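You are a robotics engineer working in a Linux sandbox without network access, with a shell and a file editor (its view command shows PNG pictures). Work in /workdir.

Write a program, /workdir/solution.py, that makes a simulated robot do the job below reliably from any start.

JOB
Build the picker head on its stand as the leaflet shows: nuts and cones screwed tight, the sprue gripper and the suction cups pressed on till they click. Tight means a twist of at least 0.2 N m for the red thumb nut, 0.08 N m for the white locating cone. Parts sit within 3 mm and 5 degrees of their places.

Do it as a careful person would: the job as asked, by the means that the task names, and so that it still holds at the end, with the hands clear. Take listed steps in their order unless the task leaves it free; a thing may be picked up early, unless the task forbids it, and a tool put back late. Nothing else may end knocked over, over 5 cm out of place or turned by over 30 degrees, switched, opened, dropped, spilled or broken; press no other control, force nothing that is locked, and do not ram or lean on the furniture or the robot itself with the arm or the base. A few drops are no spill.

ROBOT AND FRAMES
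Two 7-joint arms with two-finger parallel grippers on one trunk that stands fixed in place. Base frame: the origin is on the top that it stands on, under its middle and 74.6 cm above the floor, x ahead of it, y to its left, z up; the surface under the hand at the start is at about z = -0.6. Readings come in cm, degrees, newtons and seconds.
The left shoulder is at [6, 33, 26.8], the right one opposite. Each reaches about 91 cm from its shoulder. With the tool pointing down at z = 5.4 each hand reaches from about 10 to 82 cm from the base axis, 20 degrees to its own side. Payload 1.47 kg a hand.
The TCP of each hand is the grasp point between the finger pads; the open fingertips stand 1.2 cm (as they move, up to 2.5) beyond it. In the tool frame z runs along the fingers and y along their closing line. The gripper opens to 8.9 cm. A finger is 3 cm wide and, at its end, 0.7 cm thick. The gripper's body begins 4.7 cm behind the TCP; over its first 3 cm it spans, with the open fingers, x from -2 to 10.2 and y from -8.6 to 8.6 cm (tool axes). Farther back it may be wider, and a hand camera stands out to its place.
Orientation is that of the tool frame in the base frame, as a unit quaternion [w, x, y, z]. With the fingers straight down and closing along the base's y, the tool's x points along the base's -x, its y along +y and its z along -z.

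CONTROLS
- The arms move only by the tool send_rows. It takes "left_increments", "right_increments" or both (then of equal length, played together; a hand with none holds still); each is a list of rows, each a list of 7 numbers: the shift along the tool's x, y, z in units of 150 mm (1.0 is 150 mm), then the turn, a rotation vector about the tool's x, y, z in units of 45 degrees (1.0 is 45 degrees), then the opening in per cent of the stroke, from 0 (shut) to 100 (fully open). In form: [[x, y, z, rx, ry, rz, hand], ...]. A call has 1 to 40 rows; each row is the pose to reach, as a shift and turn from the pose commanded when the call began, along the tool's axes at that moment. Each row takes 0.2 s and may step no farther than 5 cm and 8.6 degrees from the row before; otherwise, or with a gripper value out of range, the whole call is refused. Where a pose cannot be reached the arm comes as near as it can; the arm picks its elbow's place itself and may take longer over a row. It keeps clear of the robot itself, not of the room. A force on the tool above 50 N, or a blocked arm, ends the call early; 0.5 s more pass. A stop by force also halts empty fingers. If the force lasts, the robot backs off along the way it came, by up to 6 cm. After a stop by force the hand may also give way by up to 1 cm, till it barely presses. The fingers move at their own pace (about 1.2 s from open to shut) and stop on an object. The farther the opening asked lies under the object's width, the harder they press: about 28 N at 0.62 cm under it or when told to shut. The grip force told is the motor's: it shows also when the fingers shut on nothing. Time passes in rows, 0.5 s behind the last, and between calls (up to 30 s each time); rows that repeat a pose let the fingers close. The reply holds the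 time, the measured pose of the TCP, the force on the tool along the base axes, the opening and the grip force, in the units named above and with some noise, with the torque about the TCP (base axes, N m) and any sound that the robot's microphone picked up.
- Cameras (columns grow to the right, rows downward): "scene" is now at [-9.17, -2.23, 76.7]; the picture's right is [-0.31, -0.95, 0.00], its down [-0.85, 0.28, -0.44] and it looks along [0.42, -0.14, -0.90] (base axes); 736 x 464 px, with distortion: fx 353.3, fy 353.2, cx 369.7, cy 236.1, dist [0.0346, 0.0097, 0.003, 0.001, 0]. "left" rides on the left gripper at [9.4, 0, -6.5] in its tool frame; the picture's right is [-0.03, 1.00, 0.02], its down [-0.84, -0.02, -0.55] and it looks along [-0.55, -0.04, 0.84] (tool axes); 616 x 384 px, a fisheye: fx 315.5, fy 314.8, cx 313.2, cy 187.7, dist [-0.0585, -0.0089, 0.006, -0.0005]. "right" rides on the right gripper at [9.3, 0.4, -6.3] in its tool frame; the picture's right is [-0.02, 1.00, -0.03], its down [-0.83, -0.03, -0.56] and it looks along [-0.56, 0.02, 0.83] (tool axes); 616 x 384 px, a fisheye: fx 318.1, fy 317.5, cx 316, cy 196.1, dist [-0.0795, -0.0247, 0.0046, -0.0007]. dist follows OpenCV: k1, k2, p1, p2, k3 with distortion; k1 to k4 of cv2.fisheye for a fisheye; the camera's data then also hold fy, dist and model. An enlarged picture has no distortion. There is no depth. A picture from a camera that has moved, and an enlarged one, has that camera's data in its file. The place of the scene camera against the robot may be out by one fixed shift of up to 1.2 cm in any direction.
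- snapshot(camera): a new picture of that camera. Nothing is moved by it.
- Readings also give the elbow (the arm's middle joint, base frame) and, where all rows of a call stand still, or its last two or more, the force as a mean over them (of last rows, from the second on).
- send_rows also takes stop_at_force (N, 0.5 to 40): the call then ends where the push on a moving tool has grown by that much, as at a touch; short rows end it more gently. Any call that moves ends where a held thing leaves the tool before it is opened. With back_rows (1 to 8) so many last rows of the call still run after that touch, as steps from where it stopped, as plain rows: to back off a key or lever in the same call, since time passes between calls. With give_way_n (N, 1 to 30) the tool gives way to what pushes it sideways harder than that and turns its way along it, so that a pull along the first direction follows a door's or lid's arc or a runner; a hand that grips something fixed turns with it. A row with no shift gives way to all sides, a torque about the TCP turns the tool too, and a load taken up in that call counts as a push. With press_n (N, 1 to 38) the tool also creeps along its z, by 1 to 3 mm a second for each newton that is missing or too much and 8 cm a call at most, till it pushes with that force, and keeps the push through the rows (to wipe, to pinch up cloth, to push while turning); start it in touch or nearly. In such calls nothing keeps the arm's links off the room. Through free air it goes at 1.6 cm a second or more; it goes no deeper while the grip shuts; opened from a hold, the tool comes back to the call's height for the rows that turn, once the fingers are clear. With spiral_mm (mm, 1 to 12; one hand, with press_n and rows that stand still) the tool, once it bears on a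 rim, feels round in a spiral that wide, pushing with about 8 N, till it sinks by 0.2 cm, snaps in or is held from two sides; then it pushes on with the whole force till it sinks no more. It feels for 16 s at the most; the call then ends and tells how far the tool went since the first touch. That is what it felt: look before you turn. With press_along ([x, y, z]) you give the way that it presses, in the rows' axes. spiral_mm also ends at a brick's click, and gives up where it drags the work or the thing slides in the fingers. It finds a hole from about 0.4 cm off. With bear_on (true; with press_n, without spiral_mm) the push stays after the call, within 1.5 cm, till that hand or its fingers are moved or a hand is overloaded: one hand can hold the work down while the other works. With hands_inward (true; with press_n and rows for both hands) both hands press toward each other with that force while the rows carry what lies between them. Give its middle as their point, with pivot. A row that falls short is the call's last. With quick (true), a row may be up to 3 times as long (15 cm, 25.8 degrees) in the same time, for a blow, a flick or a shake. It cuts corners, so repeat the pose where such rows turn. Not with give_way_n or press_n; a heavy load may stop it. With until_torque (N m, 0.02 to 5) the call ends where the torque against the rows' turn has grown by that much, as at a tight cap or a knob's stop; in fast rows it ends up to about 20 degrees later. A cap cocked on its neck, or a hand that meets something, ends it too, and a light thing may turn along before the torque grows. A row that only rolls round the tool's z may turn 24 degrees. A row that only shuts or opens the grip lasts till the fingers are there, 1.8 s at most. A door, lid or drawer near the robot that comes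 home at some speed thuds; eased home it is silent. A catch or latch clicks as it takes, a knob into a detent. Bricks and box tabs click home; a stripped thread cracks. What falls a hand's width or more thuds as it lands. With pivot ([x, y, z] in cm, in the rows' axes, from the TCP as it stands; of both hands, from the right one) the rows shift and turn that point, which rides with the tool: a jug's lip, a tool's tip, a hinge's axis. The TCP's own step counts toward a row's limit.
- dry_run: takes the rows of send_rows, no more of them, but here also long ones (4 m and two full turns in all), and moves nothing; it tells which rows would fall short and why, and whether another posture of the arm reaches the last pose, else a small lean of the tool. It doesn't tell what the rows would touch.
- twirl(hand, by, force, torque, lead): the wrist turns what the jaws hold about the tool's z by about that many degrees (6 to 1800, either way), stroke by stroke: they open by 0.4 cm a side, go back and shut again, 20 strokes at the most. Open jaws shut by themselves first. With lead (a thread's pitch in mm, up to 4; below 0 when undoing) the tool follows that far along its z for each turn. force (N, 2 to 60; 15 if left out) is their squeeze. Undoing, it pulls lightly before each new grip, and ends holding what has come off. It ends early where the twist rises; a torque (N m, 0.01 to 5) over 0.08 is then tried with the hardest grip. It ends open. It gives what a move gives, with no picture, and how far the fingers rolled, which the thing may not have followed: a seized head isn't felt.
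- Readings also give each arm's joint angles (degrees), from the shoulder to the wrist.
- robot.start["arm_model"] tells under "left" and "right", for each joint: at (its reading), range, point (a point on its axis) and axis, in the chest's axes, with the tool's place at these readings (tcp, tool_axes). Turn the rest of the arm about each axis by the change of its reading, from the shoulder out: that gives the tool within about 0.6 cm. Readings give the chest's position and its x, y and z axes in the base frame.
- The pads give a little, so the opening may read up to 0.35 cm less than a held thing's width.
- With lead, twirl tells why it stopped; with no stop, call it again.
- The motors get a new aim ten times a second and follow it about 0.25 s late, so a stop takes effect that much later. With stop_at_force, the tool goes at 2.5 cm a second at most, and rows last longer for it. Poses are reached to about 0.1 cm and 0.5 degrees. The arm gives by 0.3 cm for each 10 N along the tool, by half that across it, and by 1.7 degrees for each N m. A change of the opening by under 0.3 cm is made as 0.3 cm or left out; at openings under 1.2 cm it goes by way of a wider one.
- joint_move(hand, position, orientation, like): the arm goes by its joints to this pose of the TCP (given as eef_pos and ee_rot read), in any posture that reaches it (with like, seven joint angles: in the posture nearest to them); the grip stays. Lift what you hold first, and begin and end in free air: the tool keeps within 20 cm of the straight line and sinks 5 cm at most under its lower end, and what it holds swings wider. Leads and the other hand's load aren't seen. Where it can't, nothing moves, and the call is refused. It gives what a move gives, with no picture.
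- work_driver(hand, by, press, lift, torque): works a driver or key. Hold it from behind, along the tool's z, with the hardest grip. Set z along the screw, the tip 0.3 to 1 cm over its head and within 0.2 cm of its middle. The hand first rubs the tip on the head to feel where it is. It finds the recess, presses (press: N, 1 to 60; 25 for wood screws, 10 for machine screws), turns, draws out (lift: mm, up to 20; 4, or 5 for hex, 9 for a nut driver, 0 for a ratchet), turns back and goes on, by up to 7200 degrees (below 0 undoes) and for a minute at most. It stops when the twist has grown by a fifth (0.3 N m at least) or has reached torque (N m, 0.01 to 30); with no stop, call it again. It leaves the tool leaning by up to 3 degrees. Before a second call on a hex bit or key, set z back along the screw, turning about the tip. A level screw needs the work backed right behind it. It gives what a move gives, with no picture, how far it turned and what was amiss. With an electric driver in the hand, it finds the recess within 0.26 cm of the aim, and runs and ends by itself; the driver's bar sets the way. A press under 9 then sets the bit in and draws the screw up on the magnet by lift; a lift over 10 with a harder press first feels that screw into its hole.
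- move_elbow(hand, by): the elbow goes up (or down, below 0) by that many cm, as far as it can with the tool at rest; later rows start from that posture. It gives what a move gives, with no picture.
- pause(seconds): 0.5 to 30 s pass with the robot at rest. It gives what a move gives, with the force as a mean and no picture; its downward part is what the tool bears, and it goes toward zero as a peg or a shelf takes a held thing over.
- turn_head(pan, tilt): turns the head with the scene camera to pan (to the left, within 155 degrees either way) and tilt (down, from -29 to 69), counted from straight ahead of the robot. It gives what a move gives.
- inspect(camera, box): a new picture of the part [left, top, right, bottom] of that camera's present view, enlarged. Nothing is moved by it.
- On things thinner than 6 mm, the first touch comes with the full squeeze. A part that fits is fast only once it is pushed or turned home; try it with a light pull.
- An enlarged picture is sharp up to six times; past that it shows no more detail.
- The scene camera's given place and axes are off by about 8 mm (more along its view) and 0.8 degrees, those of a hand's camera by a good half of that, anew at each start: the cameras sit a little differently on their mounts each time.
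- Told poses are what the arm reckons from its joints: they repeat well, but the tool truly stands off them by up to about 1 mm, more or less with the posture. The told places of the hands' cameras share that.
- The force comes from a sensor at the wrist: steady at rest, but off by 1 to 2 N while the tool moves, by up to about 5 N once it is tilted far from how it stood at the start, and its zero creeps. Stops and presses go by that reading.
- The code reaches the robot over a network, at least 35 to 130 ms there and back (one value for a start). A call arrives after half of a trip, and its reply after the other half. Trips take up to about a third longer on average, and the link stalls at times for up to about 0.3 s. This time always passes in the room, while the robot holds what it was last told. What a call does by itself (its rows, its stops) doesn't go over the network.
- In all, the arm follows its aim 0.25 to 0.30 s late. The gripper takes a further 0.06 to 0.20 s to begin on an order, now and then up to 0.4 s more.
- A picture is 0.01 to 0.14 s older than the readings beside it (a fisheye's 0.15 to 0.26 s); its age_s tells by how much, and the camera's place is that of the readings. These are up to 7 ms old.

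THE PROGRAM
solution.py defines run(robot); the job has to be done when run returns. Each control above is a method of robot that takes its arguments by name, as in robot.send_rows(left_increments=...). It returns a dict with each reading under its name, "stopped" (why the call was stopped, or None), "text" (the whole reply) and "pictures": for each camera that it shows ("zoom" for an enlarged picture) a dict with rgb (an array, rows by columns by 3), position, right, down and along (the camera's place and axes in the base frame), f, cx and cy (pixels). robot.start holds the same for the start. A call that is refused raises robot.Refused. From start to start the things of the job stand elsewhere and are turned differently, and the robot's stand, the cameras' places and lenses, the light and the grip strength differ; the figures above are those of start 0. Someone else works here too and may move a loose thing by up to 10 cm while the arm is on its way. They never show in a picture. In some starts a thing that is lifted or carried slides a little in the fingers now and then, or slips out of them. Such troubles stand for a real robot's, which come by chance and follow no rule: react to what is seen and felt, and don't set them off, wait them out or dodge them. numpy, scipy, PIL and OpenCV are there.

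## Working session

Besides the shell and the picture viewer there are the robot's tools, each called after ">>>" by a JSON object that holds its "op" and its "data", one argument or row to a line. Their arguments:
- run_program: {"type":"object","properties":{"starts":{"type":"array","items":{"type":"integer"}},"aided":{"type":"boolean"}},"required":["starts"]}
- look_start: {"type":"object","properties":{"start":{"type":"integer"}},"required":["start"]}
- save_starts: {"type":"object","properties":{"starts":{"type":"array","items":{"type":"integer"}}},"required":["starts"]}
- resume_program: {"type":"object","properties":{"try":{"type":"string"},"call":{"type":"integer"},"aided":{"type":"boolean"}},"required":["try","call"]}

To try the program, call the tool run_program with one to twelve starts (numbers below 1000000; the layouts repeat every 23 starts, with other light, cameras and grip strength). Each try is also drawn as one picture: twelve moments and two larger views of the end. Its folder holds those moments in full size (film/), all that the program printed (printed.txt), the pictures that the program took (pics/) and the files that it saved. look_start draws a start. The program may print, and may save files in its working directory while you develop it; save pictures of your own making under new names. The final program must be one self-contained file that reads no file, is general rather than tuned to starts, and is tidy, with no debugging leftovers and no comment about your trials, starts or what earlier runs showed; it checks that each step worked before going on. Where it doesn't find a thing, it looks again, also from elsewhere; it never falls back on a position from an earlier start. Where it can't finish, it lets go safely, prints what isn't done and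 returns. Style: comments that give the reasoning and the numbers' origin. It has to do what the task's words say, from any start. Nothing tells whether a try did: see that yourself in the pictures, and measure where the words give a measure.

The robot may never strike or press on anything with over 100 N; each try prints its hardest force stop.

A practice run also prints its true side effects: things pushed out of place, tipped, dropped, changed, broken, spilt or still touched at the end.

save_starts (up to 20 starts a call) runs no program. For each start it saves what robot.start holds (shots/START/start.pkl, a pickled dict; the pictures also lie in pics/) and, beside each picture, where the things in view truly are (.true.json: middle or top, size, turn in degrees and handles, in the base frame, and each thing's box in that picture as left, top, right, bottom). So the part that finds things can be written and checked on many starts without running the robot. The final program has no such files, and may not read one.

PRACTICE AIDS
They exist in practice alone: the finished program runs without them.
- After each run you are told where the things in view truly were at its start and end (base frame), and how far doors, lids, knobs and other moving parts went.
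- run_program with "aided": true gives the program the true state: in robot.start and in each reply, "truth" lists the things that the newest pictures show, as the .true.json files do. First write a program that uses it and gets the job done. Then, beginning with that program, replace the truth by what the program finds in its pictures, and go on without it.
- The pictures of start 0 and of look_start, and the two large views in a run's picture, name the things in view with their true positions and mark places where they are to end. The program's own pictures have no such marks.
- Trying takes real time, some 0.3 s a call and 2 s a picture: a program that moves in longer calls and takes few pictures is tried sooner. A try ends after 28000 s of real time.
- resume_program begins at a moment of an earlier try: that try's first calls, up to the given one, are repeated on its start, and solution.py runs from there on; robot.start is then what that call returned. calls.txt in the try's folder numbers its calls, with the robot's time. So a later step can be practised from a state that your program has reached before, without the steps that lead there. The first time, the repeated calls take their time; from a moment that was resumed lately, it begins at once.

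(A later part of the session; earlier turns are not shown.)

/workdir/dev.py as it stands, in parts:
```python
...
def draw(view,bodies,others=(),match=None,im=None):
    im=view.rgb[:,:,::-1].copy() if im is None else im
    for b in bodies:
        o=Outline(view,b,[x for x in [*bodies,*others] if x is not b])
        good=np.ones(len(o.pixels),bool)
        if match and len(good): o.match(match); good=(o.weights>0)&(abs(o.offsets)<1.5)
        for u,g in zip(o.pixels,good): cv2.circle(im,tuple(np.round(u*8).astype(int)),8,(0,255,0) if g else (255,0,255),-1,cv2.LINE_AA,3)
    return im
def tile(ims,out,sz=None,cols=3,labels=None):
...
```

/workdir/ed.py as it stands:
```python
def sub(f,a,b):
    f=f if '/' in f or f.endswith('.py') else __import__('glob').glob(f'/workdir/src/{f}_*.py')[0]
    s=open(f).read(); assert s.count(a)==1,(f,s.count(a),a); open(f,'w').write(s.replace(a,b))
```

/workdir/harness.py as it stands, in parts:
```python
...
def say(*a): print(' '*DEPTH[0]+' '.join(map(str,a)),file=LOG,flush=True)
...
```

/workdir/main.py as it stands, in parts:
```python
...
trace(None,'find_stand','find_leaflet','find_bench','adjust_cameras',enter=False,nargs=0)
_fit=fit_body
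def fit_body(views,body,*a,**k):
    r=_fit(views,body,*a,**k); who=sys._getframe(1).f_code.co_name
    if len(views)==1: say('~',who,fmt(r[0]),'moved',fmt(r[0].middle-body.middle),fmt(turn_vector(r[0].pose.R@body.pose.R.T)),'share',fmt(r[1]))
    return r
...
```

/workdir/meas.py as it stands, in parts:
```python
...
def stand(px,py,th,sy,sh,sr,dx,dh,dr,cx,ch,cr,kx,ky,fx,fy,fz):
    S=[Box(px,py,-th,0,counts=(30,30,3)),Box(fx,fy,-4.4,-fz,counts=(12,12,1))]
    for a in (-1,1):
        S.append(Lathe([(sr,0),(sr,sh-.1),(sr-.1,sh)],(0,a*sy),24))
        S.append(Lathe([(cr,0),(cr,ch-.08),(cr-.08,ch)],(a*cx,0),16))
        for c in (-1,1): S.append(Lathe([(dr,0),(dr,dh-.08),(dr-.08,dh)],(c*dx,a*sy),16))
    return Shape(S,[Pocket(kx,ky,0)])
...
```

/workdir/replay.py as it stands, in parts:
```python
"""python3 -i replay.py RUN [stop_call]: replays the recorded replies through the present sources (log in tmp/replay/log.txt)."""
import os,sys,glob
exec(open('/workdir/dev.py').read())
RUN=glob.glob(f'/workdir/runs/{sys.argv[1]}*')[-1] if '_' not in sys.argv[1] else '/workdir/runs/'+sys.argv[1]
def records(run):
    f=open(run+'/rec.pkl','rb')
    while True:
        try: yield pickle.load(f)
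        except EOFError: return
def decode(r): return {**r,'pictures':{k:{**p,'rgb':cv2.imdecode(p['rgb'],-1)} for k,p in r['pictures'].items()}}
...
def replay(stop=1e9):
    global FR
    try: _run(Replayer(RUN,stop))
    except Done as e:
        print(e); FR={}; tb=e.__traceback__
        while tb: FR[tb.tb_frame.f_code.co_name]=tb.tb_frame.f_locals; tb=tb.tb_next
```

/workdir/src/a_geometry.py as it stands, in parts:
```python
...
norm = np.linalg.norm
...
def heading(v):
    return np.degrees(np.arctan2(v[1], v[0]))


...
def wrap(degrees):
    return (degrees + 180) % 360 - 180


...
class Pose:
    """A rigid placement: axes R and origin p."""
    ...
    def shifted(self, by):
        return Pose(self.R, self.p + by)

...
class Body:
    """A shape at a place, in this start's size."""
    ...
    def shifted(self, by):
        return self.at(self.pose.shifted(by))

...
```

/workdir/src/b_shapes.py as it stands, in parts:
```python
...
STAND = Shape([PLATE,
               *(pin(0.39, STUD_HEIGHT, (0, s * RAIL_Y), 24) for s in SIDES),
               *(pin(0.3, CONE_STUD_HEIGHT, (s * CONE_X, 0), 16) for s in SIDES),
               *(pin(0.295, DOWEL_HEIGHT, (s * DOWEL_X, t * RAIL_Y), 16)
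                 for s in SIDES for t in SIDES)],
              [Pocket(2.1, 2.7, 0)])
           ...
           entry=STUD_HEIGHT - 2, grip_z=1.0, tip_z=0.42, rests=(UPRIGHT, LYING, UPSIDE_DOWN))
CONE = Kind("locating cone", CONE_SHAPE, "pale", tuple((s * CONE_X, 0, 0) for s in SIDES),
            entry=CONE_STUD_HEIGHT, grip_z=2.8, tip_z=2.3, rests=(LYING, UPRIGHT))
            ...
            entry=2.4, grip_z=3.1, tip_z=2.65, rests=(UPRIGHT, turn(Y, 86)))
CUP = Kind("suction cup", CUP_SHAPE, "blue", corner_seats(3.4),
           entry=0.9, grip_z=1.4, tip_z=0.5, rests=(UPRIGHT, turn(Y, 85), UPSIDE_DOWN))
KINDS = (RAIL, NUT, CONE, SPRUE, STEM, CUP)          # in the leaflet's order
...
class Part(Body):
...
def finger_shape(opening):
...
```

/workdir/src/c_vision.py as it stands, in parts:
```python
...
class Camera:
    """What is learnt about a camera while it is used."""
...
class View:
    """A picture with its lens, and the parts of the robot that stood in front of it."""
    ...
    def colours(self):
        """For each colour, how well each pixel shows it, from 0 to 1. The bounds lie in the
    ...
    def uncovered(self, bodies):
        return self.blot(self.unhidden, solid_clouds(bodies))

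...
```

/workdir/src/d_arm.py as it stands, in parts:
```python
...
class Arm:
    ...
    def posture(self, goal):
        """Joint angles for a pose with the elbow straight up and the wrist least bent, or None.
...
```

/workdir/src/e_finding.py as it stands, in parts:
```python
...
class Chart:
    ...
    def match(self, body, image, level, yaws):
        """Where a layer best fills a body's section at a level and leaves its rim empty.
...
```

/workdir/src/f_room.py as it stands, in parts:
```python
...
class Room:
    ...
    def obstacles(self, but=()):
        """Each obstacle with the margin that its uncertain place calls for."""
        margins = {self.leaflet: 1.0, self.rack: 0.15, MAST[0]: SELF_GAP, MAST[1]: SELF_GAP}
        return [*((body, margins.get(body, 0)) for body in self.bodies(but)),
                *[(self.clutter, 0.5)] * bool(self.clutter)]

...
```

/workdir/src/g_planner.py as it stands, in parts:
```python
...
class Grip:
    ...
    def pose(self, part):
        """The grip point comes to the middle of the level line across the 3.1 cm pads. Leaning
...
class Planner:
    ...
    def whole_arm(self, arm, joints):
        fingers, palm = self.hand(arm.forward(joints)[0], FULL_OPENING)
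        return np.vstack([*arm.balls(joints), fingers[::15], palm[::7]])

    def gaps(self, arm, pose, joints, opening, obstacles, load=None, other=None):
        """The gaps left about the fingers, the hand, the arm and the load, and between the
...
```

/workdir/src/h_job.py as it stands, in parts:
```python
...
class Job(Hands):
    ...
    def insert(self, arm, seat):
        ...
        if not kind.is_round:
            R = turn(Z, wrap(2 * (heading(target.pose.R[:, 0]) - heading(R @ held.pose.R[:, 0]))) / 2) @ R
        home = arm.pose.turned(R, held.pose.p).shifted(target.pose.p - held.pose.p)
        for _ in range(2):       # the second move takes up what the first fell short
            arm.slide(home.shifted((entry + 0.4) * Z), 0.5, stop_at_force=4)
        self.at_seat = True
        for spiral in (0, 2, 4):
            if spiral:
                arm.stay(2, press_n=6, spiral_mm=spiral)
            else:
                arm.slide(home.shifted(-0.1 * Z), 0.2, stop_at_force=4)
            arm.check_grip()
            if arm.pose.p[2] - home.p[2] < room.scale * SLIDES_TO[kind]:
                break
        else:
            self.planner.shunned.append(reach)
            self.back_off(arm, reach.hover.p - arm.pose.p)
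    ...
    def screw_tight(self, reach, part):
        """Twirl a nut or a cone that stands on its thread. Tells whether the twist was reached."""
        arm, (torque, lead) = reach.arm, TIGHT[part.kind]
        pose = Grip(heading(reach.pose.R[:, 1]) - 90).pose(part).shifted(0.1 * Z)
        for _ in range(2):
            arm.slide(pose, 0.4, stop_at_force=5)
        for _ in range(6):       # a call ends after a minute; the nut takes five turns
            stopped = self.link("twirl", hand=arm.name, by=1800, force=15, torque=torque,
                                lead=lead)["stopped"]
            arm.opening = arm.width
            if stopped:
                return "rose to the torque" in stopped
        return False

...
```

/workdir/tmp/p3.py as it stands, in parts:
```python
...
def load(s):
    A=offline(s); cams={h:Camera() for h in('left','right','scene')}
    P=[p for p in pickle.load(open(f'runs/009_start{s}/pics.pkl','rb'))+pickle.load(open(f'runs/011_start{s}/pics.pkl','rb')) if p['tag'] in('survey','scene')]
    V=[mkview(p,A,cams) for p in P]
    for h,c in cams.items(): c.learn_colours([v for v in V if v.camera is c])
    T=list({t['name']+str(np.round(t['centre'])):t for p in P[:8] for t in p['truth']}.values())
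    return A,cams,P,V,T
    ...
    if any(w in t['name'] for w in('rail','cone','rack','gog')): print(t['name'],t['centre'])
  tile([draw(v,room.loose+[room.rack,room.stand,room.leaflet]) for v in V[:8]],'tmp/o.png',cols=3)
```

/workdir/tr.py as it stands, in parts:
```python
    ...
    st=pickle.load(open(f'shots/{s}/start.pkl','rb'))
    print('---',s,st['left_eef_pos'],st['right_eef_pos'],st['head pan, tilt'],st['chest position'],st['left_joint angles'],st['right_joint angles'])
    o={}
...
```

```bash
cd /workdir && wc runs/014_start0/log.txt && grep -v "joint_move\|snapshot\|inspect \|dry_run\|go_to_any\|< route . = (" runs/014_start0/log.txt | cut -c1-210 | sed -n 1,135p
```

```text
  851 11169 58904 runs/014_start0/log.txt
> find_walls 
 . 1 1.6 turn_head {'pan': -55, 'tilt': 60}
 . 4 5.2 turn_head {'pan': 55, 'tilt': 60}
 . 7 8.2 turn_head {'pan': 0, 'tilt': 60}
 < find_bench  = body@[34.85 -18.94 0.00]y-2.1k1.000
. 10 10.9 rows L 3 [46.22 -2.21 40.04] F [0.1, 0.1, 0.0] w 8.88 0.0
. 11 12.1 rows R 3 [6.91 -73.03 40.01] F [-0.2, 0.3, -0.3] w 8.88 0.1
> survey 0
 . 12 13.0 rows R 1 [6.90 -73.04 39.98] F [-0.1, 0.2, -0.5] w 8.88 0.0
 . 13 13.8 rows L 1 [46.24 -2.18 40.01] F [0.0, 0.1, -0.1] w 8.88 0.2
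< survey  = 8views
< find_leaflet  = body@[59.68 -5.91 -0.00]y84.6k1.080
< find_stand  = body@[28.02 -18.35 4.00]y88.0k1.000
< find_leaflet  = body@[59.68 -5.91 -0.00]y84.6k1.080
> calibrate 
 ~ sight_stand body@[27.93 -18.23 3.52]y87.8k1.013 moved [0.10 -0.07 -0.48] [-0.31 -0.20 -0.19] share 0.82
 ~ sight_stand body@[27.92 -17.88 4.29]y177.8k1.093 moved [-0.09 0.06 0.29] [0.29 0.19 1.28] share 0.26
 ~ sight_stand body@[27.29 -18.32 3.58]y87.6k1.027 moved [-0.05 -0.11 0.07] [0.67 -0.20 -0.20] share 0.80
 ~ sight_stand body@[27.34 -18.97 3.41]y87.8k1.013 moved [0.05 -0.04 -0.17] [-0.40 0.08 0.24] share 0.74
 ~ sight_stand body@[27.43 -19.37 3.49]y87.7k1.027 moved [0.10 -0.01 0.07] [0.42 0.41 -0.19] share 0.86
 ~ sight_stand body@[28.00 -19.21 3.42]y87.9k1.013 moved [-0.04 -0.02 -0.07] [-0.63 -0.07 0.19] share 0.80
 ~ sight_stand body@[28.72 -18.82 3.15]y87.7k1.053 moved [0.13 -0.01 -0.27] [-0.08 0.06 -0.19] share 0.77
 ~ sight_stand body@[27.32 -18.56 4.09]y87.4k0.987 moved [-0.10 -0.02 0.09] [0.66 0.43 -0.28] share 0.78
 ~ sight_stand body@[27.20 -19.18 3.94]y87.4k0.974 moved [0.09 -0.01 -0.15] [-0.32 -0.03 0.01] share 0.86
 ~ sight_stand body@[27.83 -19.38 3.34]y87.4k1.012 moved [0.02 -0.01 -0.60] [0.33 -0.23 -0.01] share 0.79
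 ~ sight_stand body@[28.16 -19.15 3.56]y87.4k0.999 moved [0.12 -0.16 0.22] [-0.58 -0.26 0.02] share 0.87
 ~ sight_stand body@[28.35 -18.68 3.37]y87.4k1.012 moved [-0.00 0.07 -0.19] [-0.02 0.20 -0.03] share 0.82
  < route R = None
  < route R = None
  < route R = None
  < route R = None
 ~ sight_stand body@[27.78 -18.63 3.10]y87.4k1.026 moved [0.02 -0.16 -0.27] [0.40 -0.47 0.04] share 0.87
 < adjust_cameras  = body@[27.79 -18.80 3.76]y87.5k1.004
 > feel_plate 
  . 99 136.9 rows L 1 [28.36 -18.70 12.38] F [0.0, 0.1, 0.4] w 3.57 0.0
  > approach L[27.79 -18.80 7.41]y178p0o3.6c0.2
  . 105 149.2 rows L 15 {'stop_at_force': 4} [27.83 -18.73 7.30] F [0.1, 0.1, 0.3] w 3.57 0.0
  . 106 151.8 rows L 16 {'stop_at_force': 3} [27.85 -18.77 6.20] F [0.0, 0.0, 1.0] w 3.57 0.0 STOP: stopped in row 10 (left hand): the force on the tool changed by as much as was asked
  . 107 153.3 rows L 4 [27.82 -18.81 8.64] F [0.1, 0.2, 0.2] w 3.57 0.1
  . 108 154.5 rows L 3 [27.83 -18.74 14.15] F [0.2, -0.1, 0.1] w 3.57 0.1
 < feel_plate  = 3.75
 < adjust_cameras  = body@[27.79 -18.80 3.75]y87.5k1.004
< calibrate  = 6views
< find_leaflet  = body@[59.62 -6.69 -0.67]y84.0k1.080
> update_map 14views
 MAP (rail@[39.96 1.73 0.34]/0 rail@[12.21 -12.01 0.34]/0 gripper@[37.33 -56.96 0.34]/90 cone@[31.05 -2.91 0.34]/90 cone@[37.57 -18.01 0.34]/90 stem@[37.95 -29.28 1.69]/0 stem@[25.92 -38.45 1.69]/0 stem@[44.18 
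 < find_leaflet  = body@[59.62 -6.69 -0.67]y84.0k1.080
=== FILL 0 rail@[32.61 -19.01 4.75]/0 call 108
> clear_the_stand 
 > move_aside cone@[37.57 -18.01 0.34]/90
  < moving cone@[37.57 -18.01 0.34]/90 = (R[37.76 -17.74 2.51]y-124p-27o2.6c3.7 G(236,-27,-0.5) 0)
  > pick cone@[37.57 -18.01 0.34]/90 R[37.76 -17.74 2.51]y-124p-27o2.6c3.7 G(236,-27,-0.5)
   . 109 176.0 cpu20 rows R 1 [-4.32 -71.54 39.97] F [0.1, -0.2, -0.5] w 2.6 0.1
   > approach R[37.76 -17.74 2.51]y-124p-27o2.6c3.7
   > locate R cone@[37.57 -18.01 0.34]/90
    ~ fit_resting cone@[37.59 -17.94 0.34]/90 moved [0.02 -0.01 0.00] [0.00 -0.00 -0.60] share 0.87
    ~ fit_resting cone@[36.91 -18.86 0.34]/90 moved [-0.05 -0.03 0.00] [0.00 -0.00 -1.21] share 0.21
    ~ fit_resting cone@[38.63 -17.09 2.65]/0 moved [0.06 0.07 -0.00] [0.00 -0.00 0.00] share 0.31
   < locate  = cone@[37.59 -17.94 0.34]/90
   . 123 199.1 rows R 1 [37.78 -17.66 9.53] F [-0.1, 0.5, 0.1] w 2.6 0.0
   . 124 202.7 rows R 15 {'stop_at_force': 4} [37.73 -17.69 2.48] F [-0.1, 0.9, 0.5] w 2.6 0.1
   . 125 204.5 rows R 1 [37.81 -17.67 2.44] F [0.1, 1.1, 0.4] w 1.99 21.5
   . 126 205.6 rows R 2 [37.80 -17.68 2.44] F [-0.2, 0.8, 0.4] w 1.99 21.2
   . 127 207.0 rows R 4 [37.71 -17.66 4.63] F [0.0, 1.0, 0.2] w 1.99 21.9
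   . 128 208.3 rows R 3 [37.73 -17.66 9.48] F [-0.2, 0.7, -0.1] w 1.99 21.5
  > put_down R 0
   > approach R[19.98 3.54 2.99]y0p63o3.4c1.1
   > measure_load R
    ~ measure_load cone@[17.87 3.56 9.69]/1 moved [0.00 0.03 0.02] [-0.05 -0.19 0.00] share 0.85
    ~ measure_load cone@[17.85 3.55 9.62]/1 moved [0.08 0.02 0.39] [-0.06 1.83 -0.01] share 0.66
   . 135 216.7 rows R 1 [19.97 3.52 10.01] F [-1.2, 1.1, -1.1] w 1.99 21.4
   . 136 219.9 rows R 13 {'stop_at_force': 4} [20.05 3.51 3.72] F [-1.2, 1.1, -1.2] w 1.99 21.4
   . 137 222.4 rows R 10 {'stop_at_force': 3} [19.93 3.52 2.98] F [-1.3, 1.3, -0.8] w 1.99 21.6 STOP: stopped in row 9 (right hand): the force on the tool changed by as much as was asked
   . 138 223.7 rows R 1 [19.93 3.52 2.98] F [-1.3, 1.1, -1.0] w 3.4 0.0
   . 139 225.1 rows R 4 [19.92 3.51 5.06] F [-1.3, 1.3, -1.4] w 3.4 0.0
   . 140 226.4 rows R 3 [19.86 3.43 9.94] F [-1.7, 1.2, -1.4] w 3.4 0.0
 < move_aside  = True
 > move_aside nut@[25.62 -26.26 0.14]/0
  < moving nut@[25.62 -26.26 0.14]/0 = (L[25.62 -27.27 2.38]y90p-15o3.9c3.2 G(90,-15,-0.5) 0)
  > pick nut@[25.62 -26.26 0.14]/0 L[25.62 -27.27 2.38]y90p-15o3.9c3.2 G(90,-15,-0.5)
   . 141 240.2 cpu12 rows L 1 [12.72 58.12 40.00] F [0.0, -0.1, 0.3] w 3.97 0.0
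   > approach L[25.62 -27.27 2.38]y90p-15o3.9c3.2
   > locate L nut@[25.62 -26.26 0.14]/0
    ~ fit_resting nut@[25.65 -26.25 0.13]/0 moved [-0.01 0.02 -0.00] [-0.00 0.00 0.00] share 0.64
    ~ fit_resting nut@[25.63 -26.73 0.60]/90 moved [-0.04 0.04 -0.00] [0.00 0.00 0.63] share 0.40
    ~ fit_resting nut@[25.63 -26.22 0.60]/90 moved [-0.04 -0.04 -0.00] [0.00 0.00 1.05] share 0.30
    ~ fit_resting nut@[25.68 -25.87 0.14]/180 moved [0.02 0.00 0.00] [0.00 0.00 -0.00] share 0.35
   < locate  = nut@[25.65 -26.25 0.13]/0
   . 153 259.5 rows L 1 [25.66 -27.26 9.37] F [0.2, 0.1, 0.3] w 3.97 0.2
   . 154 263.0 rows L 14 {'stop_at_force': 4} [25.59 -27.24 2.35] F [0.0, 0.0, 0.3] w 3.97 0.1
   . 155 265.0 rows L 1 [25.59 -27.24 2.36] F [0.2, 0.3, 0.6] w 2.6 27.8
   . 156 266.0 rows L 2 [25.59 -27.24 2.36] F [0.1, 0.2, 0.6] w 2.6 27.1
   . 157 267.5 rows L 4 [25.59 -27.31 4.49] F [0.0, 0.0, 0.2] w 2.6 27.4
   . 158 268.7 rows L 3 [25.60 -27.19 9.38] F [0.0, 0.0, 0.3] w 2.6 27.2
  > put_down L 0
   > approach L[32.31 17.91 2.37]y90p-15o3.9c0.0
   > measure_load L
    ~ measure_load nut@[32.29 18.90 7.14]/1 moved [-0.04 -0.01 0.01] [-0.33 -0.08 0.00] share 0.78
    ~ measure_load nut@[32.28 18.81 7.18]/1 moved [-0.05 -0.25 0.14] [-0.61 -0.07 -0.00] share 0.87
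   . 166 277.6 rows L 1 [32.38 17.92 9.35] F [0.1, 0.2, 0.4] w 2.6 27.2
   . 167 280.8 rows L 13 {'stop_at_force': 4} [32.35 17.97 3.15] F [0.1, 0.2, 0.5] w 2.6 27.0
   . 168 283.3 rows L 11 {'stop_at_force': 3} [32.28 17.91 2.35] F [0.3, 0.0, 0.8] w 2.6 27.2 STOP: stopped in row 9 (left hand): the force on the tool changed by as much as was asked
   . 169 284.5 rows L 1 [32.28 17.91 2.34] F [0.0, 0.2, 0.3] w 3.89 0.0
   . 170 285.8 rows L 3 [32.27 17.94 4.44] F [0.2, -0.1, 0.3] w 3.89 0.1
   . 171 287.0 rows L 3 [32.34 17.85 9.39] F [0.4, 0.1, -0.2] w 3.89 0.0
 < move_aside  = True
 > move_aside cup@[31.53 -28.17 0.55]/0
  < moving cup@[31.53 -28.17 0.55]/0 = (L[31.53 -28.17 2.35]y90p0o4.0c1.2 G(90,0,0) 0)
  > pick cup@[31.53 -28.17 0.55]/0 L[31.53 -28.17 2.35]y90p0o4.0c1.2 G(90,0,0)
   . 172 302.7 cpu15 rows L 1 [32.32 17.87 9.37] F [0.0, 0.0, 0.4] w 3.89 0.2
   > approach L[31.53 -28.17 2.35]y90p0o4.0c1.2
   > locate L cup@[31.53 -28.17 0.55]/0
    ~ fit_resting cup@[31.64 -28.17 0.56]/0 moved [0.03 -0.04 0.00] [0.00 -0.00 -0.00] share 0.86
    ~ fit_resting cup@[31.74 -27.08 0.54]/85 moved [0.03 0.09 0.00] [-0.00 -0.00 1.29] share 0.18
    ~ fit_resting cup@[31.48 -26.92 0.54]/85 moved [-0.03 -0.05 0.00] [0.00 -0.00 -1.70] share 0.28
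    ~ fit_resting cup@[31.78 -27.37 0.55]/180 moved [-0.04 0.06 0.00] [-0.00 -0.00 -0.00] share 0.20
   < locate  = cup@[31.64 -28.17 0.56]/0
   . 184 320.3 rows L 1 [31.57 -28.23 9.28] F [0.2, -0.1, 0.6] w 3.89 0.0
   . 185 323.7 rows L 14 {'stop_at_force': 4} [31.60 -28.18 2.41] F [0.1, 0.1, 0.6] w 3.89 0.1
   . 186 325.7 rows L 1 [31.60 -28.19 2.44] F [0.3, -0.3, 0.7] w 2.16 5.3
   . 187 326.8 rows L 2 [31.60 -28.19 2.44] F [0.4, -0.1, 0.8] w 2.16 5.9
   . 188 328.2 rows L 4 [31.60 -28.10 4.51] F [0.2, 0.0, 0.3] w 2.16 5.8
   . 189 329.6 rows L 3 [31.64 -28.09 9.42] F [0.1, -0.1, 0.3] w 2.16 5.6
  > put_down L 0
   > approach L[29.94 9.06 2.44]y0p-0o4.0c0.1
   > measure_load L
    ~ measure_load cup@[30.04 9.06 7.48]/0 moved [0.05 0.01 0.01] [-0.00 0.13 -0.00] share 0.47
    ~ measure_load cup@[30.40 9.06 7.11]/1 moved [-0.01 0.01 -0.01] [0.14 0.26 -0.00] share 0.49
   . 196 337.9 rows L 1 [29.84 9.08 9.44] F [0.3, -0.1, 0.3] w 2.16 6.4
   . 197 341.3 rows L 13 {'stop_at_force': 4} [29.90 9.00 3.21] F [0.0, 0.1, 0.5] w 2.16 4.9
   . 198 343.6 rows L 10 {'stop_at_force': 3} [29.89 9.04 2.43] F [0.1, -0.1, 0.6] w 2.16 5.4 STOP: stopped in row 9 (left hand): the force on the tool changed by as much as was asked
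   . 199 344.9 rows L 1 [29.88 9.05 2.43] F [0.2, 0.1, 0.7] w 3.99 0.1
   . 200 346.3 rows L 4 [29.87 9.08 4.58] F [0.3, 0.1, 0.2] w 3.99 0.1
   . 201 347.6 rows L 3 [29.87 9.06 9.43] F [0.1, 0.0, 0.2] w 3.99 0.1
 < move_aside  = True
```

```bash
cd /workdir && cat > lg.py <<'E'
"""lg.py RUN            -> troubles with context
   lg.py RUN a b [all]  -> calls a..b"""
import sys,glob,re
for run in sorted(glob.glob(f'/workdir/runs/{sys.argv[1]}'+('' if '_' in sys.argv[1] else '*'))):
    L=open(run+'/log.txt').read().split('\n')
    def short(l):
        l=re.sub(r'stopped in row \d+ \(\w+ hand\): ','',l).replace('the force on the tool changed by as much as was asked','touch').replace("{'stop_at_force': ","{s")
        return re.sub(r'^ +',lambda m:' '*(len(m.group())//2),l).replace(', ',' ').replace("'",'')[:230]
    if len(sys.argv)==2:
        print('##',run[14:]); n=0
        for l in L:
            m=re.match(r' *\. (\d+)',l); n=int(m.group(1)) if m else n
            if 'TROUBLE' in l or 'REFUSED' in l or 'thud' in l or ('STOP' in l and not any(w in l for w in('as much as was asked','rose to the torque','sank and bears'))): print(n,short(l).strip())
        print('fills',[int(l.split()[-1]) for l in L if l.startswith('=== FILL')],'spirals',sum('spiral_mm' in l for l in L),'end',n)
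    else:
        n=0
        for l in L:
            m=re.match(r' *\. (\d+)',l); n=int(m.group(1)) if m else n
            if int(sys.argv[2])<=n<=int(sys.argv[3]) and (len(sys.argv)>4 or not re.search(r'joint_move(?!.*STOP)|snapshot|inspect [LR]|dry_run . \d+$|go_to_any|< route . = \(',l)): print(short(l))
E
python3 lg.py 014; python3 lg.py 014 222 250;  python3 lg.py 014 345 385
```

```text
## 014_start0
206 ! locate TROUBLE something has been put in the hands way
387 ! pick TROUBLE the fingers did not get the thumb nut
492 ! approach TROUBLE there is no clear way for the right arm
494 ! approach TROUBLE there is no clear way for the left arm
495 ! approach TROUBLE there is no clear way for the left arm
fills [108, 272, 301, 338, 457, 491] spirals 2 end 495
< survey  = 8views
MAP (rail@[39.86 1.69 0.34]/0 rail@[11.99 -12.21 0.34]/0 gripper@[37.21 -56.81 0.34]/90 cone@[30.93 -2.93 0.34]/90 cone@[17.83 3.39 2.65]/0 stem@[44.08 -32.69 1.69]/0 stem@[37.85 -29.35 1.69]/0 stem@[24.99 -52.03 1.69]/0 stem@[25.
< find_leaflet  = body@[58.58 -7.76 -0.67]y83.9k1.009
> clear_the_stand 
< direct rail@[32.61 -19.01 4.75]/0 = (rail@[39.86 1.69 0.34]/0 L[39.86 1.69 2.36]y99p0o3.6c0.1 G(-261,0,0))
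> pick rail@[39.86 1.69 0.34]/0 L[39.86 1.69 2.36]y99p0o3.6c0.1 G(-261,0,0)
. 239 420.3 cpu22 rows L 1 [18.91 58.42 35.81] F [-0.1 -0.7 0.0] w 3.59 0.1
> approach L[39.86 1.69 2.36]y99p0o3.6c0.1
> locate L rail@[39.86 1.69 0.34]/0
 ~ fit_resting rail@[39.86 1.79 0.34]/0 moved [-0.04 0.01 0.00] [0.00 0.00 0.15] share 0.98
 ~ fit_resting rail@[39.78 1.78 0.44]/90 moved [-0.07 -0.03 -0.00] [0.00 -0.00 0.08] share 0.49
< locate  = rail@[39.86 1.79 0.34]/0
. 247 432.7 rows L 1 [39.79 1.73 9.28] F [0.2 -0.1 0.5] w 3.59 0.2
. 248 436.1 rows L 14 {s4} [39.85 1.80 2.39] F [0.1 -0.2 0.3] w 3.59 0.0
. 249 438.1 rows L 1 [39.85 1.79 2.40] F [0.1 -0.4 0.7] w 2.21 27.3
. 250 439.1 rows L 2 [39.86 1.78 2.40] F [-0.3 0.5 0.8] w 2.21 27.4
 . 345 736.1 rows R 1 [16.30 -46.70 9.43] F [-0.1 0.4 -2.2] w 3.93 0.1
 . 346 739.6 rows R 14 {s4} [16.33 -46.79 2.55] F [0.2 0.5 -2.0] w 3.93 0.0
 . 347 741.5 rows R 1 [16.33 -46.80 2.55] F [0.1 0.4 -2.2] w 2.6 27.3
 . 348 742.6 rows R 2 [16.33 -46.80 2.55] F [-0.1 0.7 -2.1] w 2.6 27.3
 . 349 744.0 rows R 4 [16.32 -46.77 4.64] F [-0.2 0.3 -2.3] w 2.6 27.4
 . 350 745.3 rows R 3 [16.29 -46.77 9.55] F [-0.3 0.1 -2.1] w 2.6 27.2
> put_down R 0
 > approach R[38.17 16.15 2.55]y90p-35o3.9c0.0
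 > measure_load R
 ~ measure_load nut@[38.16 16.65 7.12]/0 moved [-0.01 -0.02 0.01] [0.02 0.06 0.00] share 0.88
 ~ measure_load nut@[38.17 17.32 6.94]/6 moved [-0.00 -0.20 0.03] [-1.49 0.06 -0.01] share 0.70
 . 364 766.1 rows R 1 [38.19 16.15 9.55] F [0.1 -0.1 -2.9] w 2.6 27.0
 . 365 769.4 rows R 13 {s4} [38.16 16.15 3.37] F [-0.1 -0.2 -2.5] w 2.6 26.8
 . 366 771.9 rows R 11 {s3} [38.21 16.19 2.61] F [-0.1 0.0 -2.4] w 2.6 27.1 STOP: touch
 . 367 773.2 rows R 1 [38.21 16.19 2.60] F [0.1 -0.1 -2.6] w 3.89 0.0
 . 368 774.6 rows R 4 [38.21 16.18 4.67] F [0.1 -0.2 -2.4] w 3.89 0.1
 . 369 775.9 rows R 3 [38.23 16.14 9.52] F [0.1 0.5 -2.6] w 3.89 0.1
< move_aside  = True
< direct nut@[22.98 -18.59 6.56]/0 = (nut@[38.21 16.71 0.14]/0 L[38.21 16.71 2.27]y15p0o3.9c0.1 G(15,0,0))
> pick nut@[38.21 16.71 0.14]/0 L[38.21 16.71 2.27]y15p0o3.9c0.1 G(15,0,0)
. 370 777.6 rows L 1 [12.84 58.11 39.98] F [0.1 -0.5 0.0] w 3.97 0.0
> approach L[38.21 16.71 2.27]y15p0o3.9c0.1
> locate L nut@[38.21 16.71 0.14]/0
 ~ fit_resting nut@[38.30 16.68 0.13]/0 moved [-0.04 -0.02 -0.00] [-0.00 0.00 0.00] share 0.62
 ~ fit_resting nut@[38.28 16.22 0.60]/90 moved [0.04 -0.03 0.00] [0.00 0.00 0.41] share 0.28
 ~ fit_resting nut@[38.07 17.10 0.60]/90 moved [0.03 0.05 0.00] [-0.00 -0.00 0.02] share 0.39
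 ~ fit_resting nut@[38.49 16.79 0.14]/180 moved [-0.06 0.04 -0.00] [0.00 -0.00 -0.00] share 0.26
< locate  = nut@[38.30 16.68 0.13]/0
. 381 795.2 rows L 1 [38.29 16.71 9.24] F [0.2 -0.4 0.1] w 3.97 0.1
. 382 798.6 rows L 14 {s4} [38.29 16.67 2.29] F [0.3 -0.4 0.1] w 3.97 0.0
. 383 799.9 rows L 1 [38.28 16.67 2.29] F [0.4 -0.3 0.2] w 1.95 0.1
. 384 800.9 rows L 2 [38.29 16.67 2.29] F [0.3 -0.3 0.2] w 1.95 0.0
. 385 802.2 rows L 1 [38.29 16.67 2.29] F [0.2 -0.4 0.2] w 3.97 0.1
```

```bash
cd /workdir && grep MAP runs/014_start0/log.txt | tail -1 | grep -o "nut@[^/]*"; python3 lg.py 014 253 272;  python3 lg.py 014 314 338; python3 lg.py 014 470 499
```

```text
nut@[36.00 11.39 0.14]
. 258 450.5 rows L 3 [32.63 -19.05 13.31] F [0.1 0.0 -1.4] w 2.21 27.4
> measure_load L
 ~ measure_load rail@[32.61 -19.01 11.27]/1 moved [-0.02 0.02 0.02] [0.25 -0.04 -0.23] share 0.97
 ~ measure_load rail@[32.61 -19.02 11.29]/1 moved [-0.02 -0.04 0.08] [-0.73 -0.00 -0.24] share 0.97
~ seat_as_seen body@[27.79 -18.79 3.73]y87.5k1.004 moved [-0.00 0.01 -0.02] [0.00 -0.00 0.02] share 0.94
. 262 454.1 rows L 5 {s4} [32.64 -18.98 11.12] F [0.2 -0.3 -1.8] w 2.21 27.9
. 263 455.0 rows L 1 {s4} [32.60 -19.03 11.08] F [0.1 -0.2 -1.9] w 2.21 27.6
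. 264 458.6 rows L 23 {s4} [32.66 -19.05 8.78] F [0.1 -0.4 -1.5] w 2.21 27.7 STOP: touch
. 265 464.3 rows L 2 {press_n: 6 spiral_mm: 2} [32.59 -18.98 6.81] F [0.1 0.0 -0.8] w 2.21 27.4 STOP: it sank and bears again or is held from two sides [the left tool went since the first touch: [-0.08 0.08 -2.01]]
. 266 465.3 rows L 1 [32.61 -19.03 6.83] F [0.1 -0.3 0.3] w 3.19 0.0
< insert  = (L[32.61 -19.03 6.78]y88p0o3.2c2.5 rail@[32.61 -19.00 4.77]/0)
> complete rail@[32.61 -19.01 4.75]/0 L[32.61 -19.03 6.78]y88p0o3.2c2.5 rail@[32.61 -19.00 4.77]/0
. 267 467.0 rows L 5 [32.56 -19.07 10.06] F [0.0 -0.2 0.0] w 3.19 0.0
. 268 468.4 rows L 4 [32.60 -18.97 17.68] F [0.1 -0.4 -0.1] w 3.15 0.0
. 269 469.3 rows L 1 [32.61 -19.10 17.77] F [0.1 -0.2 -0.1] w 3.19 0.0
> inspect_seat L[32.61 -19.03 6.78]y88p0o3.2c2.5 rail@[32.61 -19.01 4.75]/0
 . 270 470.7 rows L 1 [32.61 -19.10 17.77] F [0.1 -0.1 0.0] w 6.01 0.2
 ~ seat_as_seen body@[27.79 -18.80 3.77]y87.6k1.004 moved [-0.00 0.00 0.02] [0.00 -0.00 0.03] share 0.94
 ~ inspect_seat rail@[32.59 -19.01 4.78]/0 moved [0.03 -0.00 0.00] [0.11 0.27 -0.11] share 0.95
< inspect_seat  = (rail@[32.59 -19.01 4.78]/0 0.00)
< complete  = True
=== FILL 1 rail@[22.98 -18.59 4.75]/0 call 272
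> clear_the_stand 
< direct rail@[22.98 -18.59 4.75]/0 = (rail@[11.99 -12.21 0.34]/0 L[12.91 -13.98 2.36]y-63p0o3.6c3.3 G(-63,0,2))
> pick rail@[11.99 -12.21 0.34]/0 L[12.91 -13.98 2.36]y-63p0o3.6c3.3 G(-63,0,2)
. 317 547.9 rows L 3 [32.60 -19.00 13.24] F [0.3 -0.3 0.1] w 2.6 27.1
> measure_load L
 ~ measure_load nut@[32.60 -18.98 11.10]/0 moved [0.03 0.03 -0.01] [-0.01 0.26 -0.00] share 0.85
 ~ measure_load nut@[33.06 -19.00 10.76]/6 moved [-0.13 0.00 0.07] [-0.06 1.81 -0.01] share 0.57
~ seat_as_seen body@[27.82 -18.81 3.72]y87.5k1.004 moved [0.03 -0.01 -0.03] [-0.00 -0.00 -0.01] share 0.93
. 321 551.1 rows L 5 {s4} [32.69 -19.00 10.90] F [0.2 0.1 0.0] w 2.6 27.2
. 322 552.0 rows L 1 {s4} [32.66 -19.02 11.05] F [0.1 -0.4 -0.1] w 2.6 27.5
. 323 553.9 rows L 13 {s4} [32.61 -19.09 10.44] F [0.2 -0.1 0.6] w 2.6 27.2 STOP: touch
. 324 557.1 rows L 2 {press_n: 6 spiral_mm: 2} [32.65 -19.03 9.36] F [1.0 -0.5 0.7] w 2.6 27.1 STOP: it sank and bears again or is held from two sides [the left tool went since the first touch: [0.02 0.07 -1.07]]
. 325 558.3 rows L 1 [32.65 -19.03 9.35] F [0.1 0.0 0.2] w 3.49 0.1
< insert  = (L[32.63 -19.01 8.69]y0p0o3.5c1.6 nut@[32.64 -19.02 7.22]/0)
> complete nut@[32.61 -19.01 6.56]/0 L[32.63 -19.01 8.69]y0p0o3.5c1.6 nut@[32.64 -19.02 7.22]/0
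. 326 559.2 rows L 1 [32.65 -19.03 9.36] F [0.0 -0.2 0.0] w 3.49 0.0
> screw_tight L[32.63 -19.01 8.69]y0p0o3.5c1.6 nut@[32.64 -19.02 7.22]/0
 . 327 560.0 rows L 1 {s5} [32.64 -19.02 9.46] F [-0.1 -0.2 0.2] w 3.49 0.0
 . 328 560.9 rows L 1 {s5} [32.66 -19.03 9.46] F [0.1 -0.2 0.1] w 3.49 0.2
 . 329 623.8 twirl L {by: 1800 force: 15 torque: 0.3 lead: 1.25} [32.58 -19.02 9.10] F [0.0 -0.3 0.0] w 3.89 0.1 [25 41 48 97 -36 58 -166] [fingers rolled: 970.0 strokes: 6]
 . 330 685.5 twirl L {by: 1800 force: 15 torque: 0.3 lead: 1.25} [32.60 -19.06 8.75] F [0.1 -0.5 0.1] w 3.89 0.0 [22 44 51 97 -39 59 -164] [fingers rolled: 900.0 strokes: 6]
 . 331 717.7 twirl L {by: 1800 force: 15 torque: 0.3 lead: 1.25} [32.59 -19.04 8.69] F [0.0 -0.2 0.0] w 3.97 0.0 [31 38 39 98 -28 55 -97] STOP: the twist at the wrist rose to the torque asked for [fingers rolled: 85.0 strokes: 4]
< screw_tight  = True
. 332 719.1 rows L 4 [32.61 -18.98 11.40] F [0.0 -0.3 -0.1] w 3.97 0.0
. 333 720.5 rows L 4 [32.61 -19.06 17.65] F [0.2 -0.2 -0.2] w 3.97 0.0
. 334 721.4 rows L 1 [32.62 -18.97 17.67] F [0.2 -0.3 -0.2] w 3.97 0.0
> inspect_seat L[32.63 -19.01 8.69]y0p0o3.5c1.6 nut@[32.61 -19.01 6.56]/0
 . 335 722.6 rows L 1 [32.61 -18.98 17.67] F [0.3 -0.2 -0.1] w 5.96 0.0
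 ~ seat_as_seen body@[27.79 -18.81 3.76]y87.5k1.004 moved [-0.00 -0.01 0.01] [-0.00 0.00 0.03] share 0.93
 ~ inspect_seat nut@[32.55 -19.01 6.68]/0 moved [-0.01 0.00 -0.03] [-0.03 -0.11 -0.00] share 0.59
< inspect_seat  = (nut@[32.55 -19.01 6.68]/0 0.11)
< complete  = True
=== FILL 3 nut@[22.98 -18.59 6.56]/0 call 338
< direct nut@[22.98 -18.59 6.56]/0 = None
> move_aside nut@[15.77 -46.20 0.14]/0
< moving nut@[15.77 -46.20 0.14]/0 = (R[16.00 -46.60 2.50]y120p-35o3.9c1.5 G(120,-35,0) 0)
> pick nut@[15.77 -46.20 0.14]/0 R[16.00 -46.60 2.50]y120p-35o3.9c1.5 G(120,-35,0)
. 473 1073.7 rows L 4 [27.56 -23.20 12.23] F [0.1 -0.4 -0.1] w 1.95 23.6
> measure_load L
 ~ measure_load cone@[27.59 -23.20 10.85]/1 moved [0.02 -0.03 0.02] [0.44 -0.03 0.00] share 0.91
 ~ measure_load cone@[27.59 -23.19 10.85]/1 moved [0.06 0.11 0.14] [-1.67 0.54 -0.00] share 0.91
~ seat_as_seen body@[27.82 -18.81 3.75]y87.5k1.004 moved [0.02 -0.01 0.00] [0.00 -0.00 -0.00] share 0.90
. 477 1077.0 rows L 5 {s4} [27.60 -23.23 10.02] F [0.3 -0.3 -0.1] w 1.95 23.2
. 478 1077.9 rows L 1 {s4} [27.58 -23.22 10.01] F [0.1 -0.4 -0.2] w 1.95 23.5
. 479 1080.2 rows L 9 {s4} [27.62 -23.31 8.85] F [0.4 -1.5 0.2] w 1.95 23.6 STOP: touch
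. 480 1081.6 rows L 1 [27.61 -23.21 8.84] F [0.1 -0.4 0.0] w 2.96 0.1
< insert  = (L[27.59 -23.25 8.59]y-105p0o3.0c0.9 cone@[27.63 -23.22 7.47]/0)
> complete cone@[27.60 -23.21 7.06]/0 L[27.59 -23.25 8.59]y-105p0o3.0c0.9 cone@[27.63 -23.22 7.47]/0
. 481 1082.5 rows L 1 [27.61 -23.22 8.84] F [0.0 -0.3 0.0] w 2.96 0.1
> screw_tight L[27.59 -23.25 8.59]y-105p0o3.0c0.9 cone@[27.63 -23.22 7.47]/0
 . 482 1083.3 rows L 1 {s5} [27.64 -23.16 9.06] F [0.0 -0.5 -0.1] w 2.96 0.0
 . 483 1084.2 rows L 1 {s5} [27.60 -23.29 9.10] F [0.1 -0.5 -0.1] w 2.96 0.0
 . 484 1156.0 twirl L {by: 1800 force: 15 torque: 0.14 lead: 1.0} [27.69 -23.24 8.81] F [0.0 -0.8 0.0] w 2.96 0.1 [40 40 36 91 -26 58 -71] STOP: the twist at the wrist rose to the torque asked for [fingers rolled: 1171.0 strokes: 
< screw_tight  = True
. 485 1157.5 rows L 4 [27.68 -23.26 11.27] F [0.1 -0.5 0.0] w 2.96 0.0
. 486 1158.7 rows L 3 [27.70 -23.23 16.80] F [0.3 -0.4 -0.1] w 2.96 0.0
. 487 1163.2 rows L 19 [27.59 -23.34 16.82] F [0.2 -1.0 0.4] w 2.96 0.1 [left hand out of reach approached as far as the arm can: row 19 (row 19: joint 7 at its end (1 is at the shoulder); short by 0.0 cm and 4.0 degrees)]
> inspect_seat L[27.59 -23.25 8.59]y-105p0o3.0c0.9 cone@[27.60 -23.21 7.06]/0
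 . 488 1164.4 rows L 1 [27.58 -23.28 16.76] F [0.2 -0.6 0.3] w 5.96 0.0
 ~ seat_as_seen body@[27.84 -18.84 3.76]y87.5k1.004 moved [0.05 -0.04 0.01] [0.00 0.00 0.02] share 0.98
 ~ inspect_seat cone@[27.68 -23.22 7.23]/0 moved [0.02 -0.01 0.01] [-0.41 0.09 0.00] share 0.82
< inspect_seat  = (cone@[27.68 -23.22 7.23]/0 0.16)
< complete  = True
=== FILL 5 cone@[27.98 -14.39 7.06]/0 call 491
< direct cone@[27.98 -14.39 7.06]/0 = None
> move_aside cone@[31.04 -2.74 0.34]/90
< moving cone@[31.04 -2.74 0.34]/90 = (R[30.97 -2.89 2.51]y-118p-27o3.4c0.7 G(242,-27,0) 0)
> pick cone@[31.04 -2.74 0.34]/90 R[30.97 -2.89 2.51]y-118p-27o3.4c0.7 G(242,-27,0)
 . 492 1168.6 rows R 1 [-14.06 -67.70 40.02] F [0.8 0.9 -0.8] w 3.44 0.0
 > approach R[30.97 -2.89 2.51]y-118p-27o3.4c0.7
 < route L = None
 < route L = None
 < route L = None
 < route L = None
 < route R = None
 ! approach TROUBLE there is no clear way for the right arm
> recover there is no clear way for the right arm
< direct cone@[27.98 -14.39 7.06]/0 = None
> move_aside cone@[31.04 -2.74 0.34]/90
< moving cone@[31.04 -2.74 0.34]/90 = (L[30.97 -2.89 2.51]y-118p-27o3.4c0.7 G(242,-27,0) 0)
> pick cone@[31.04 -2.74 0.34]/90 L[30.97 -2.89 2.51]y-118p-27o3.4c0.7 G(242,-27,0)
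 . 493 1172.1 cpu2 rows L 1 [27.59 -23.28 16.75] F [0.2 -0.7 0.2] w 3.36 0.1
 > approach L[30.97 -2.89 2.51]y-118p-27o3.4c0.7
 < route L = None
 < route L = None
 ! approach TROUBLE there is no clear way for the left arm
> recover there is no clear way for the left arm
< direct cone@[27.98 -14.39 7.06]/0 = None
> move_aside cone@[31.04 -2.74 0.34]/90
< moving cone@[31.04 -2.74 0.34]/90 = (L[31.20 -2.44 2.33]y62p52o3.4c2.2 G(62,52,0) 0)
> pick cone@[31.04 -2.74 0.34]/90 L[31.20 -2.44 2.33]y62p52o3.4c2.2 G(62,52,0)
 . 495 1176.0 rows L 1 [27.59 -23.28 16.75] F [0.2 -0.9 0.3] w 3.36 0.1
 > approach L[31.20 -2.44 2.33]y62p52o3.4c2.2
 < route L = None
 < route L = None
 ! approach TROUBLE there is no clear way for the left arm
```

```bash
cd /workdir && cat > tmp/d1.py <<'E'
import sys; sys.argv=['','014']
exec(open('/workdir/replay.py').read())
prev=None
for c,a,r in records(RUN):
    if isinstance(r,str) or 'left_ee_rot' not in r: continue
    w,x,y,z=r['left_ee_rot']; yaw=wrap(heading(Rotation.from_quat([x,y,z,w]).as_matrix()[:,1])-90)
    if c=='twirl': print('from',prev,'to',round(yaw),np.round(r['left_joint angles']),r['fingers rolled'],r['strokes'])
    prev=round(yaw),np.round(r['left_joint angles']),r.get("left joints allow a turn about the tool's z of")
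_cs=Job.check_for_strays; SV=[]
def cs(self,view,point,known): SV.append((view,point,known)); return _cs(self,view,point,known)
Job.check_for_strays=cs
replay(492)
L,R=JOB.arms; pl=JOB.planner; print(L.joints, L.posture(L.pose), L.posture(L.pose.shifted(5*Z)), list(pl.gaps(L,L.pose,L.joints,L.opening,JOB.room.obstacles(),None,pl.whole_arm(R,R.joints))))
view,point,known=SV[3]; im=draw(view,[b for b in known if norm(b.middle-point)<20]); m=view.uncovered(known)
st=sum(view.colours[c] for c in ('red','blue','brass','pale'))
tile([im,np.uint8(np.dstack([m*100,np.clip(st,0,1)*255,0*m]))],'tmp/o.png',cols=2)
E
time python3 tmp/d1.py
```

```text
from (0, array([  60.,   30.,    4.,   98.,   -2.,   52., -116.]), [90.0, -320.0]) to -71 [  25.   41.   48.   97.  -36.   58. -166.] 970.0 6
from (-71, array([  25.,   41.,   48.,   97.,  -36.,   58., -166.]), None) to -71 [  22.   44.   51.   97.  -39.   59. -164.] 900.0 6
from (-71, array([  22.,   44.,   51.,   97.,  -39.,   59., -164.]), None) to 3 [ 31.  38.  39.  98. -28.  55. -97.] 85.0 4
from (-180, array([ 69.,  23.,   3., 110.,  -2.,  47.,  73.]), [280.0, -110.0]) to -80 [  23.   38.   57.  107.  -39.   56. -163.] 1160.0 7
from (-80, array([  23.,   38.,   57.,  107.,  -39.,   56., -163.]), None) to 61 [ 42.  28.  33. 109. -21.  49. -33.] 799.0 7
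from (-105, array([ 70.,  34.,  -1.,  93.,   0.,  53., 144.]), [350.0, -60.0]) to 24 [ 40.  40.  36.  91. -26.  58. -71.] 1171.0 8
Trying again: something has been put in the hand's way.
Trying again: the fingers did not get the thumb nut.
Trying again: there is no clear way for the right arm.
stop
[  20.7   79.5  100.9   82.7  -80.7  102.1 -175.2] [ 69.05  28.62   0.    88.26  -0.12  63.15 148.56] [ 69.06  26.65   0.    82.97  -0.12  70.41 148.54] [np.float64(2.0), np.float64(2.0), np.float64(1.9999999999999991), 2.0]
real	2m20.479s
user	2m21.103s
sys	0m1.131s
```

View /workdir/tmp/o.png

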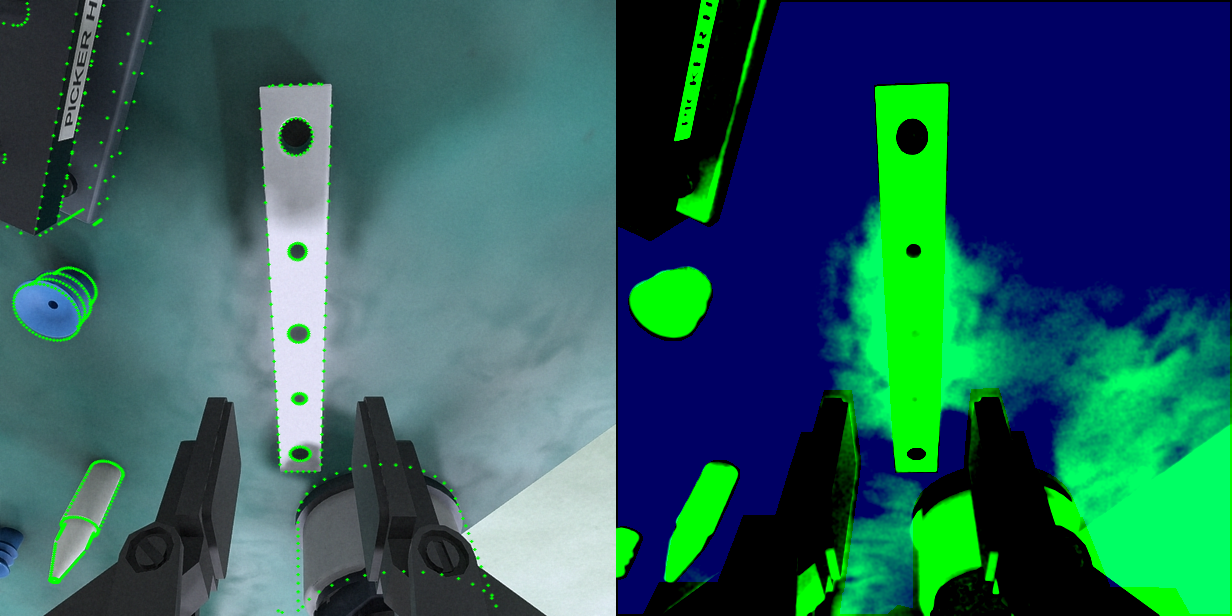

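```bash
cd /workdir && python3 - <<'E'
from ed import sub
sub('/workdir/main.py','''    if len(views)==1: say(''','''    if len(views)==1: v=views[0]; pickle.dump(dict(n=NCALL[0],who=who,kind=getattr(body,'kind',None) and body.kind.name,R=r[0].pose.R,p=r[0].pose.p,k=r[0].scale,share=r[1],cam=(v.camera.fix.R,v.camera.fix.p,v.camera.white,v.camera.bench),stand=JOB.room.stand and (JOB.room.stand.pose.R,JOB.room.stand.pose.p),level=JOB.room.level),FITS); FITS.flush()
    if len(views)==1: say(''')
sub('/workdir/main.py','''_fit=fit_body
''','''_fit=fit_body; FITS=open('fits.pkl','wb')
''')
E
cat >> replay.py <<'E'
def fits(run,src=None):
    """The single-view fits of a run: dicts with view, body, who, n, share."""
    P={};n=-1;rd={}
    for c,a,r in records(run):
        if isinstance(r,str): continue
        n+=1; rd={**rd,**r}
        if c in('snapshot','inspect'): P[n]=a['camera'],rd
    f=open((src or run)+'/fits.pkl','rb'); out=[]
    class F(dict):
        def __missing__(s,key):
            h,r=P[s['n']]; w,x,y,z=r[h+'_ee_rot']; s['tool']=Pose(Rotation.from_quat([x,y,z,w]).as_matrix(),r[h+'_eef_pos']); s['truth']=r.get('truth'); s['hand']=h
            s['view']=View(list(decode(r)['pictures'].values())[0],Camera(Pose(*s['cam'][:2]),*s['cam'][2:]),[Body(finger_shape(r[h+'_gripper_width']),s['tool'])],[]); return s[key]
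    while True:
        try: d=F(pickle.load(f))
        except EOFError: return out
        kind=[k for k in KINDS if k.name==d['kind']]
        d['body']=Part(kind[0].shape,Pose(d['R'],d['p']),d['k'],kind[0]) if kind else Body(STAND,Pose(d['R'],d['p']),d['k']); out.append(d)
E
cat > tmp/d2.py <<'E'
import sys; sys.argv=['','014']
exec(open('/workdir/replay.py').read())
replay(492)
F=fits(RUN,'tmp/replay'); import shutil; shutil.copy('tmp/replay/fits.pkl',RUN)
def best(who,kind,i=0):
    ns=sorted({f['n'] for f in F if f['who']==who and f['kind']==kind}); return [f for f in F if f['n']==ns[i] and f['who']==who][0]
S=[best('measure_load','suction cup'),best('fit_resting','thumb nut',1),best('fit_resting','thumb nut',2),best('measure_load','thumb nut',1),best('inspect_seat','thumb nut'),best('inspect_seat','locating cone')]
tile([draw(f['view'],[f['body']],f['view'].own_bodies,3) for f in S],'tmp/o.png',cols=3)
E
time python3 tmp/d2.py
```

```text
Trying again: something has been put in the hand's way.
Trying again: the fingers did not get the thumb nut.
Trying again: there is no clear way for the right arm.
stop
real	2m19.532s
user	2m20.505s
sys	0m0.907s
```

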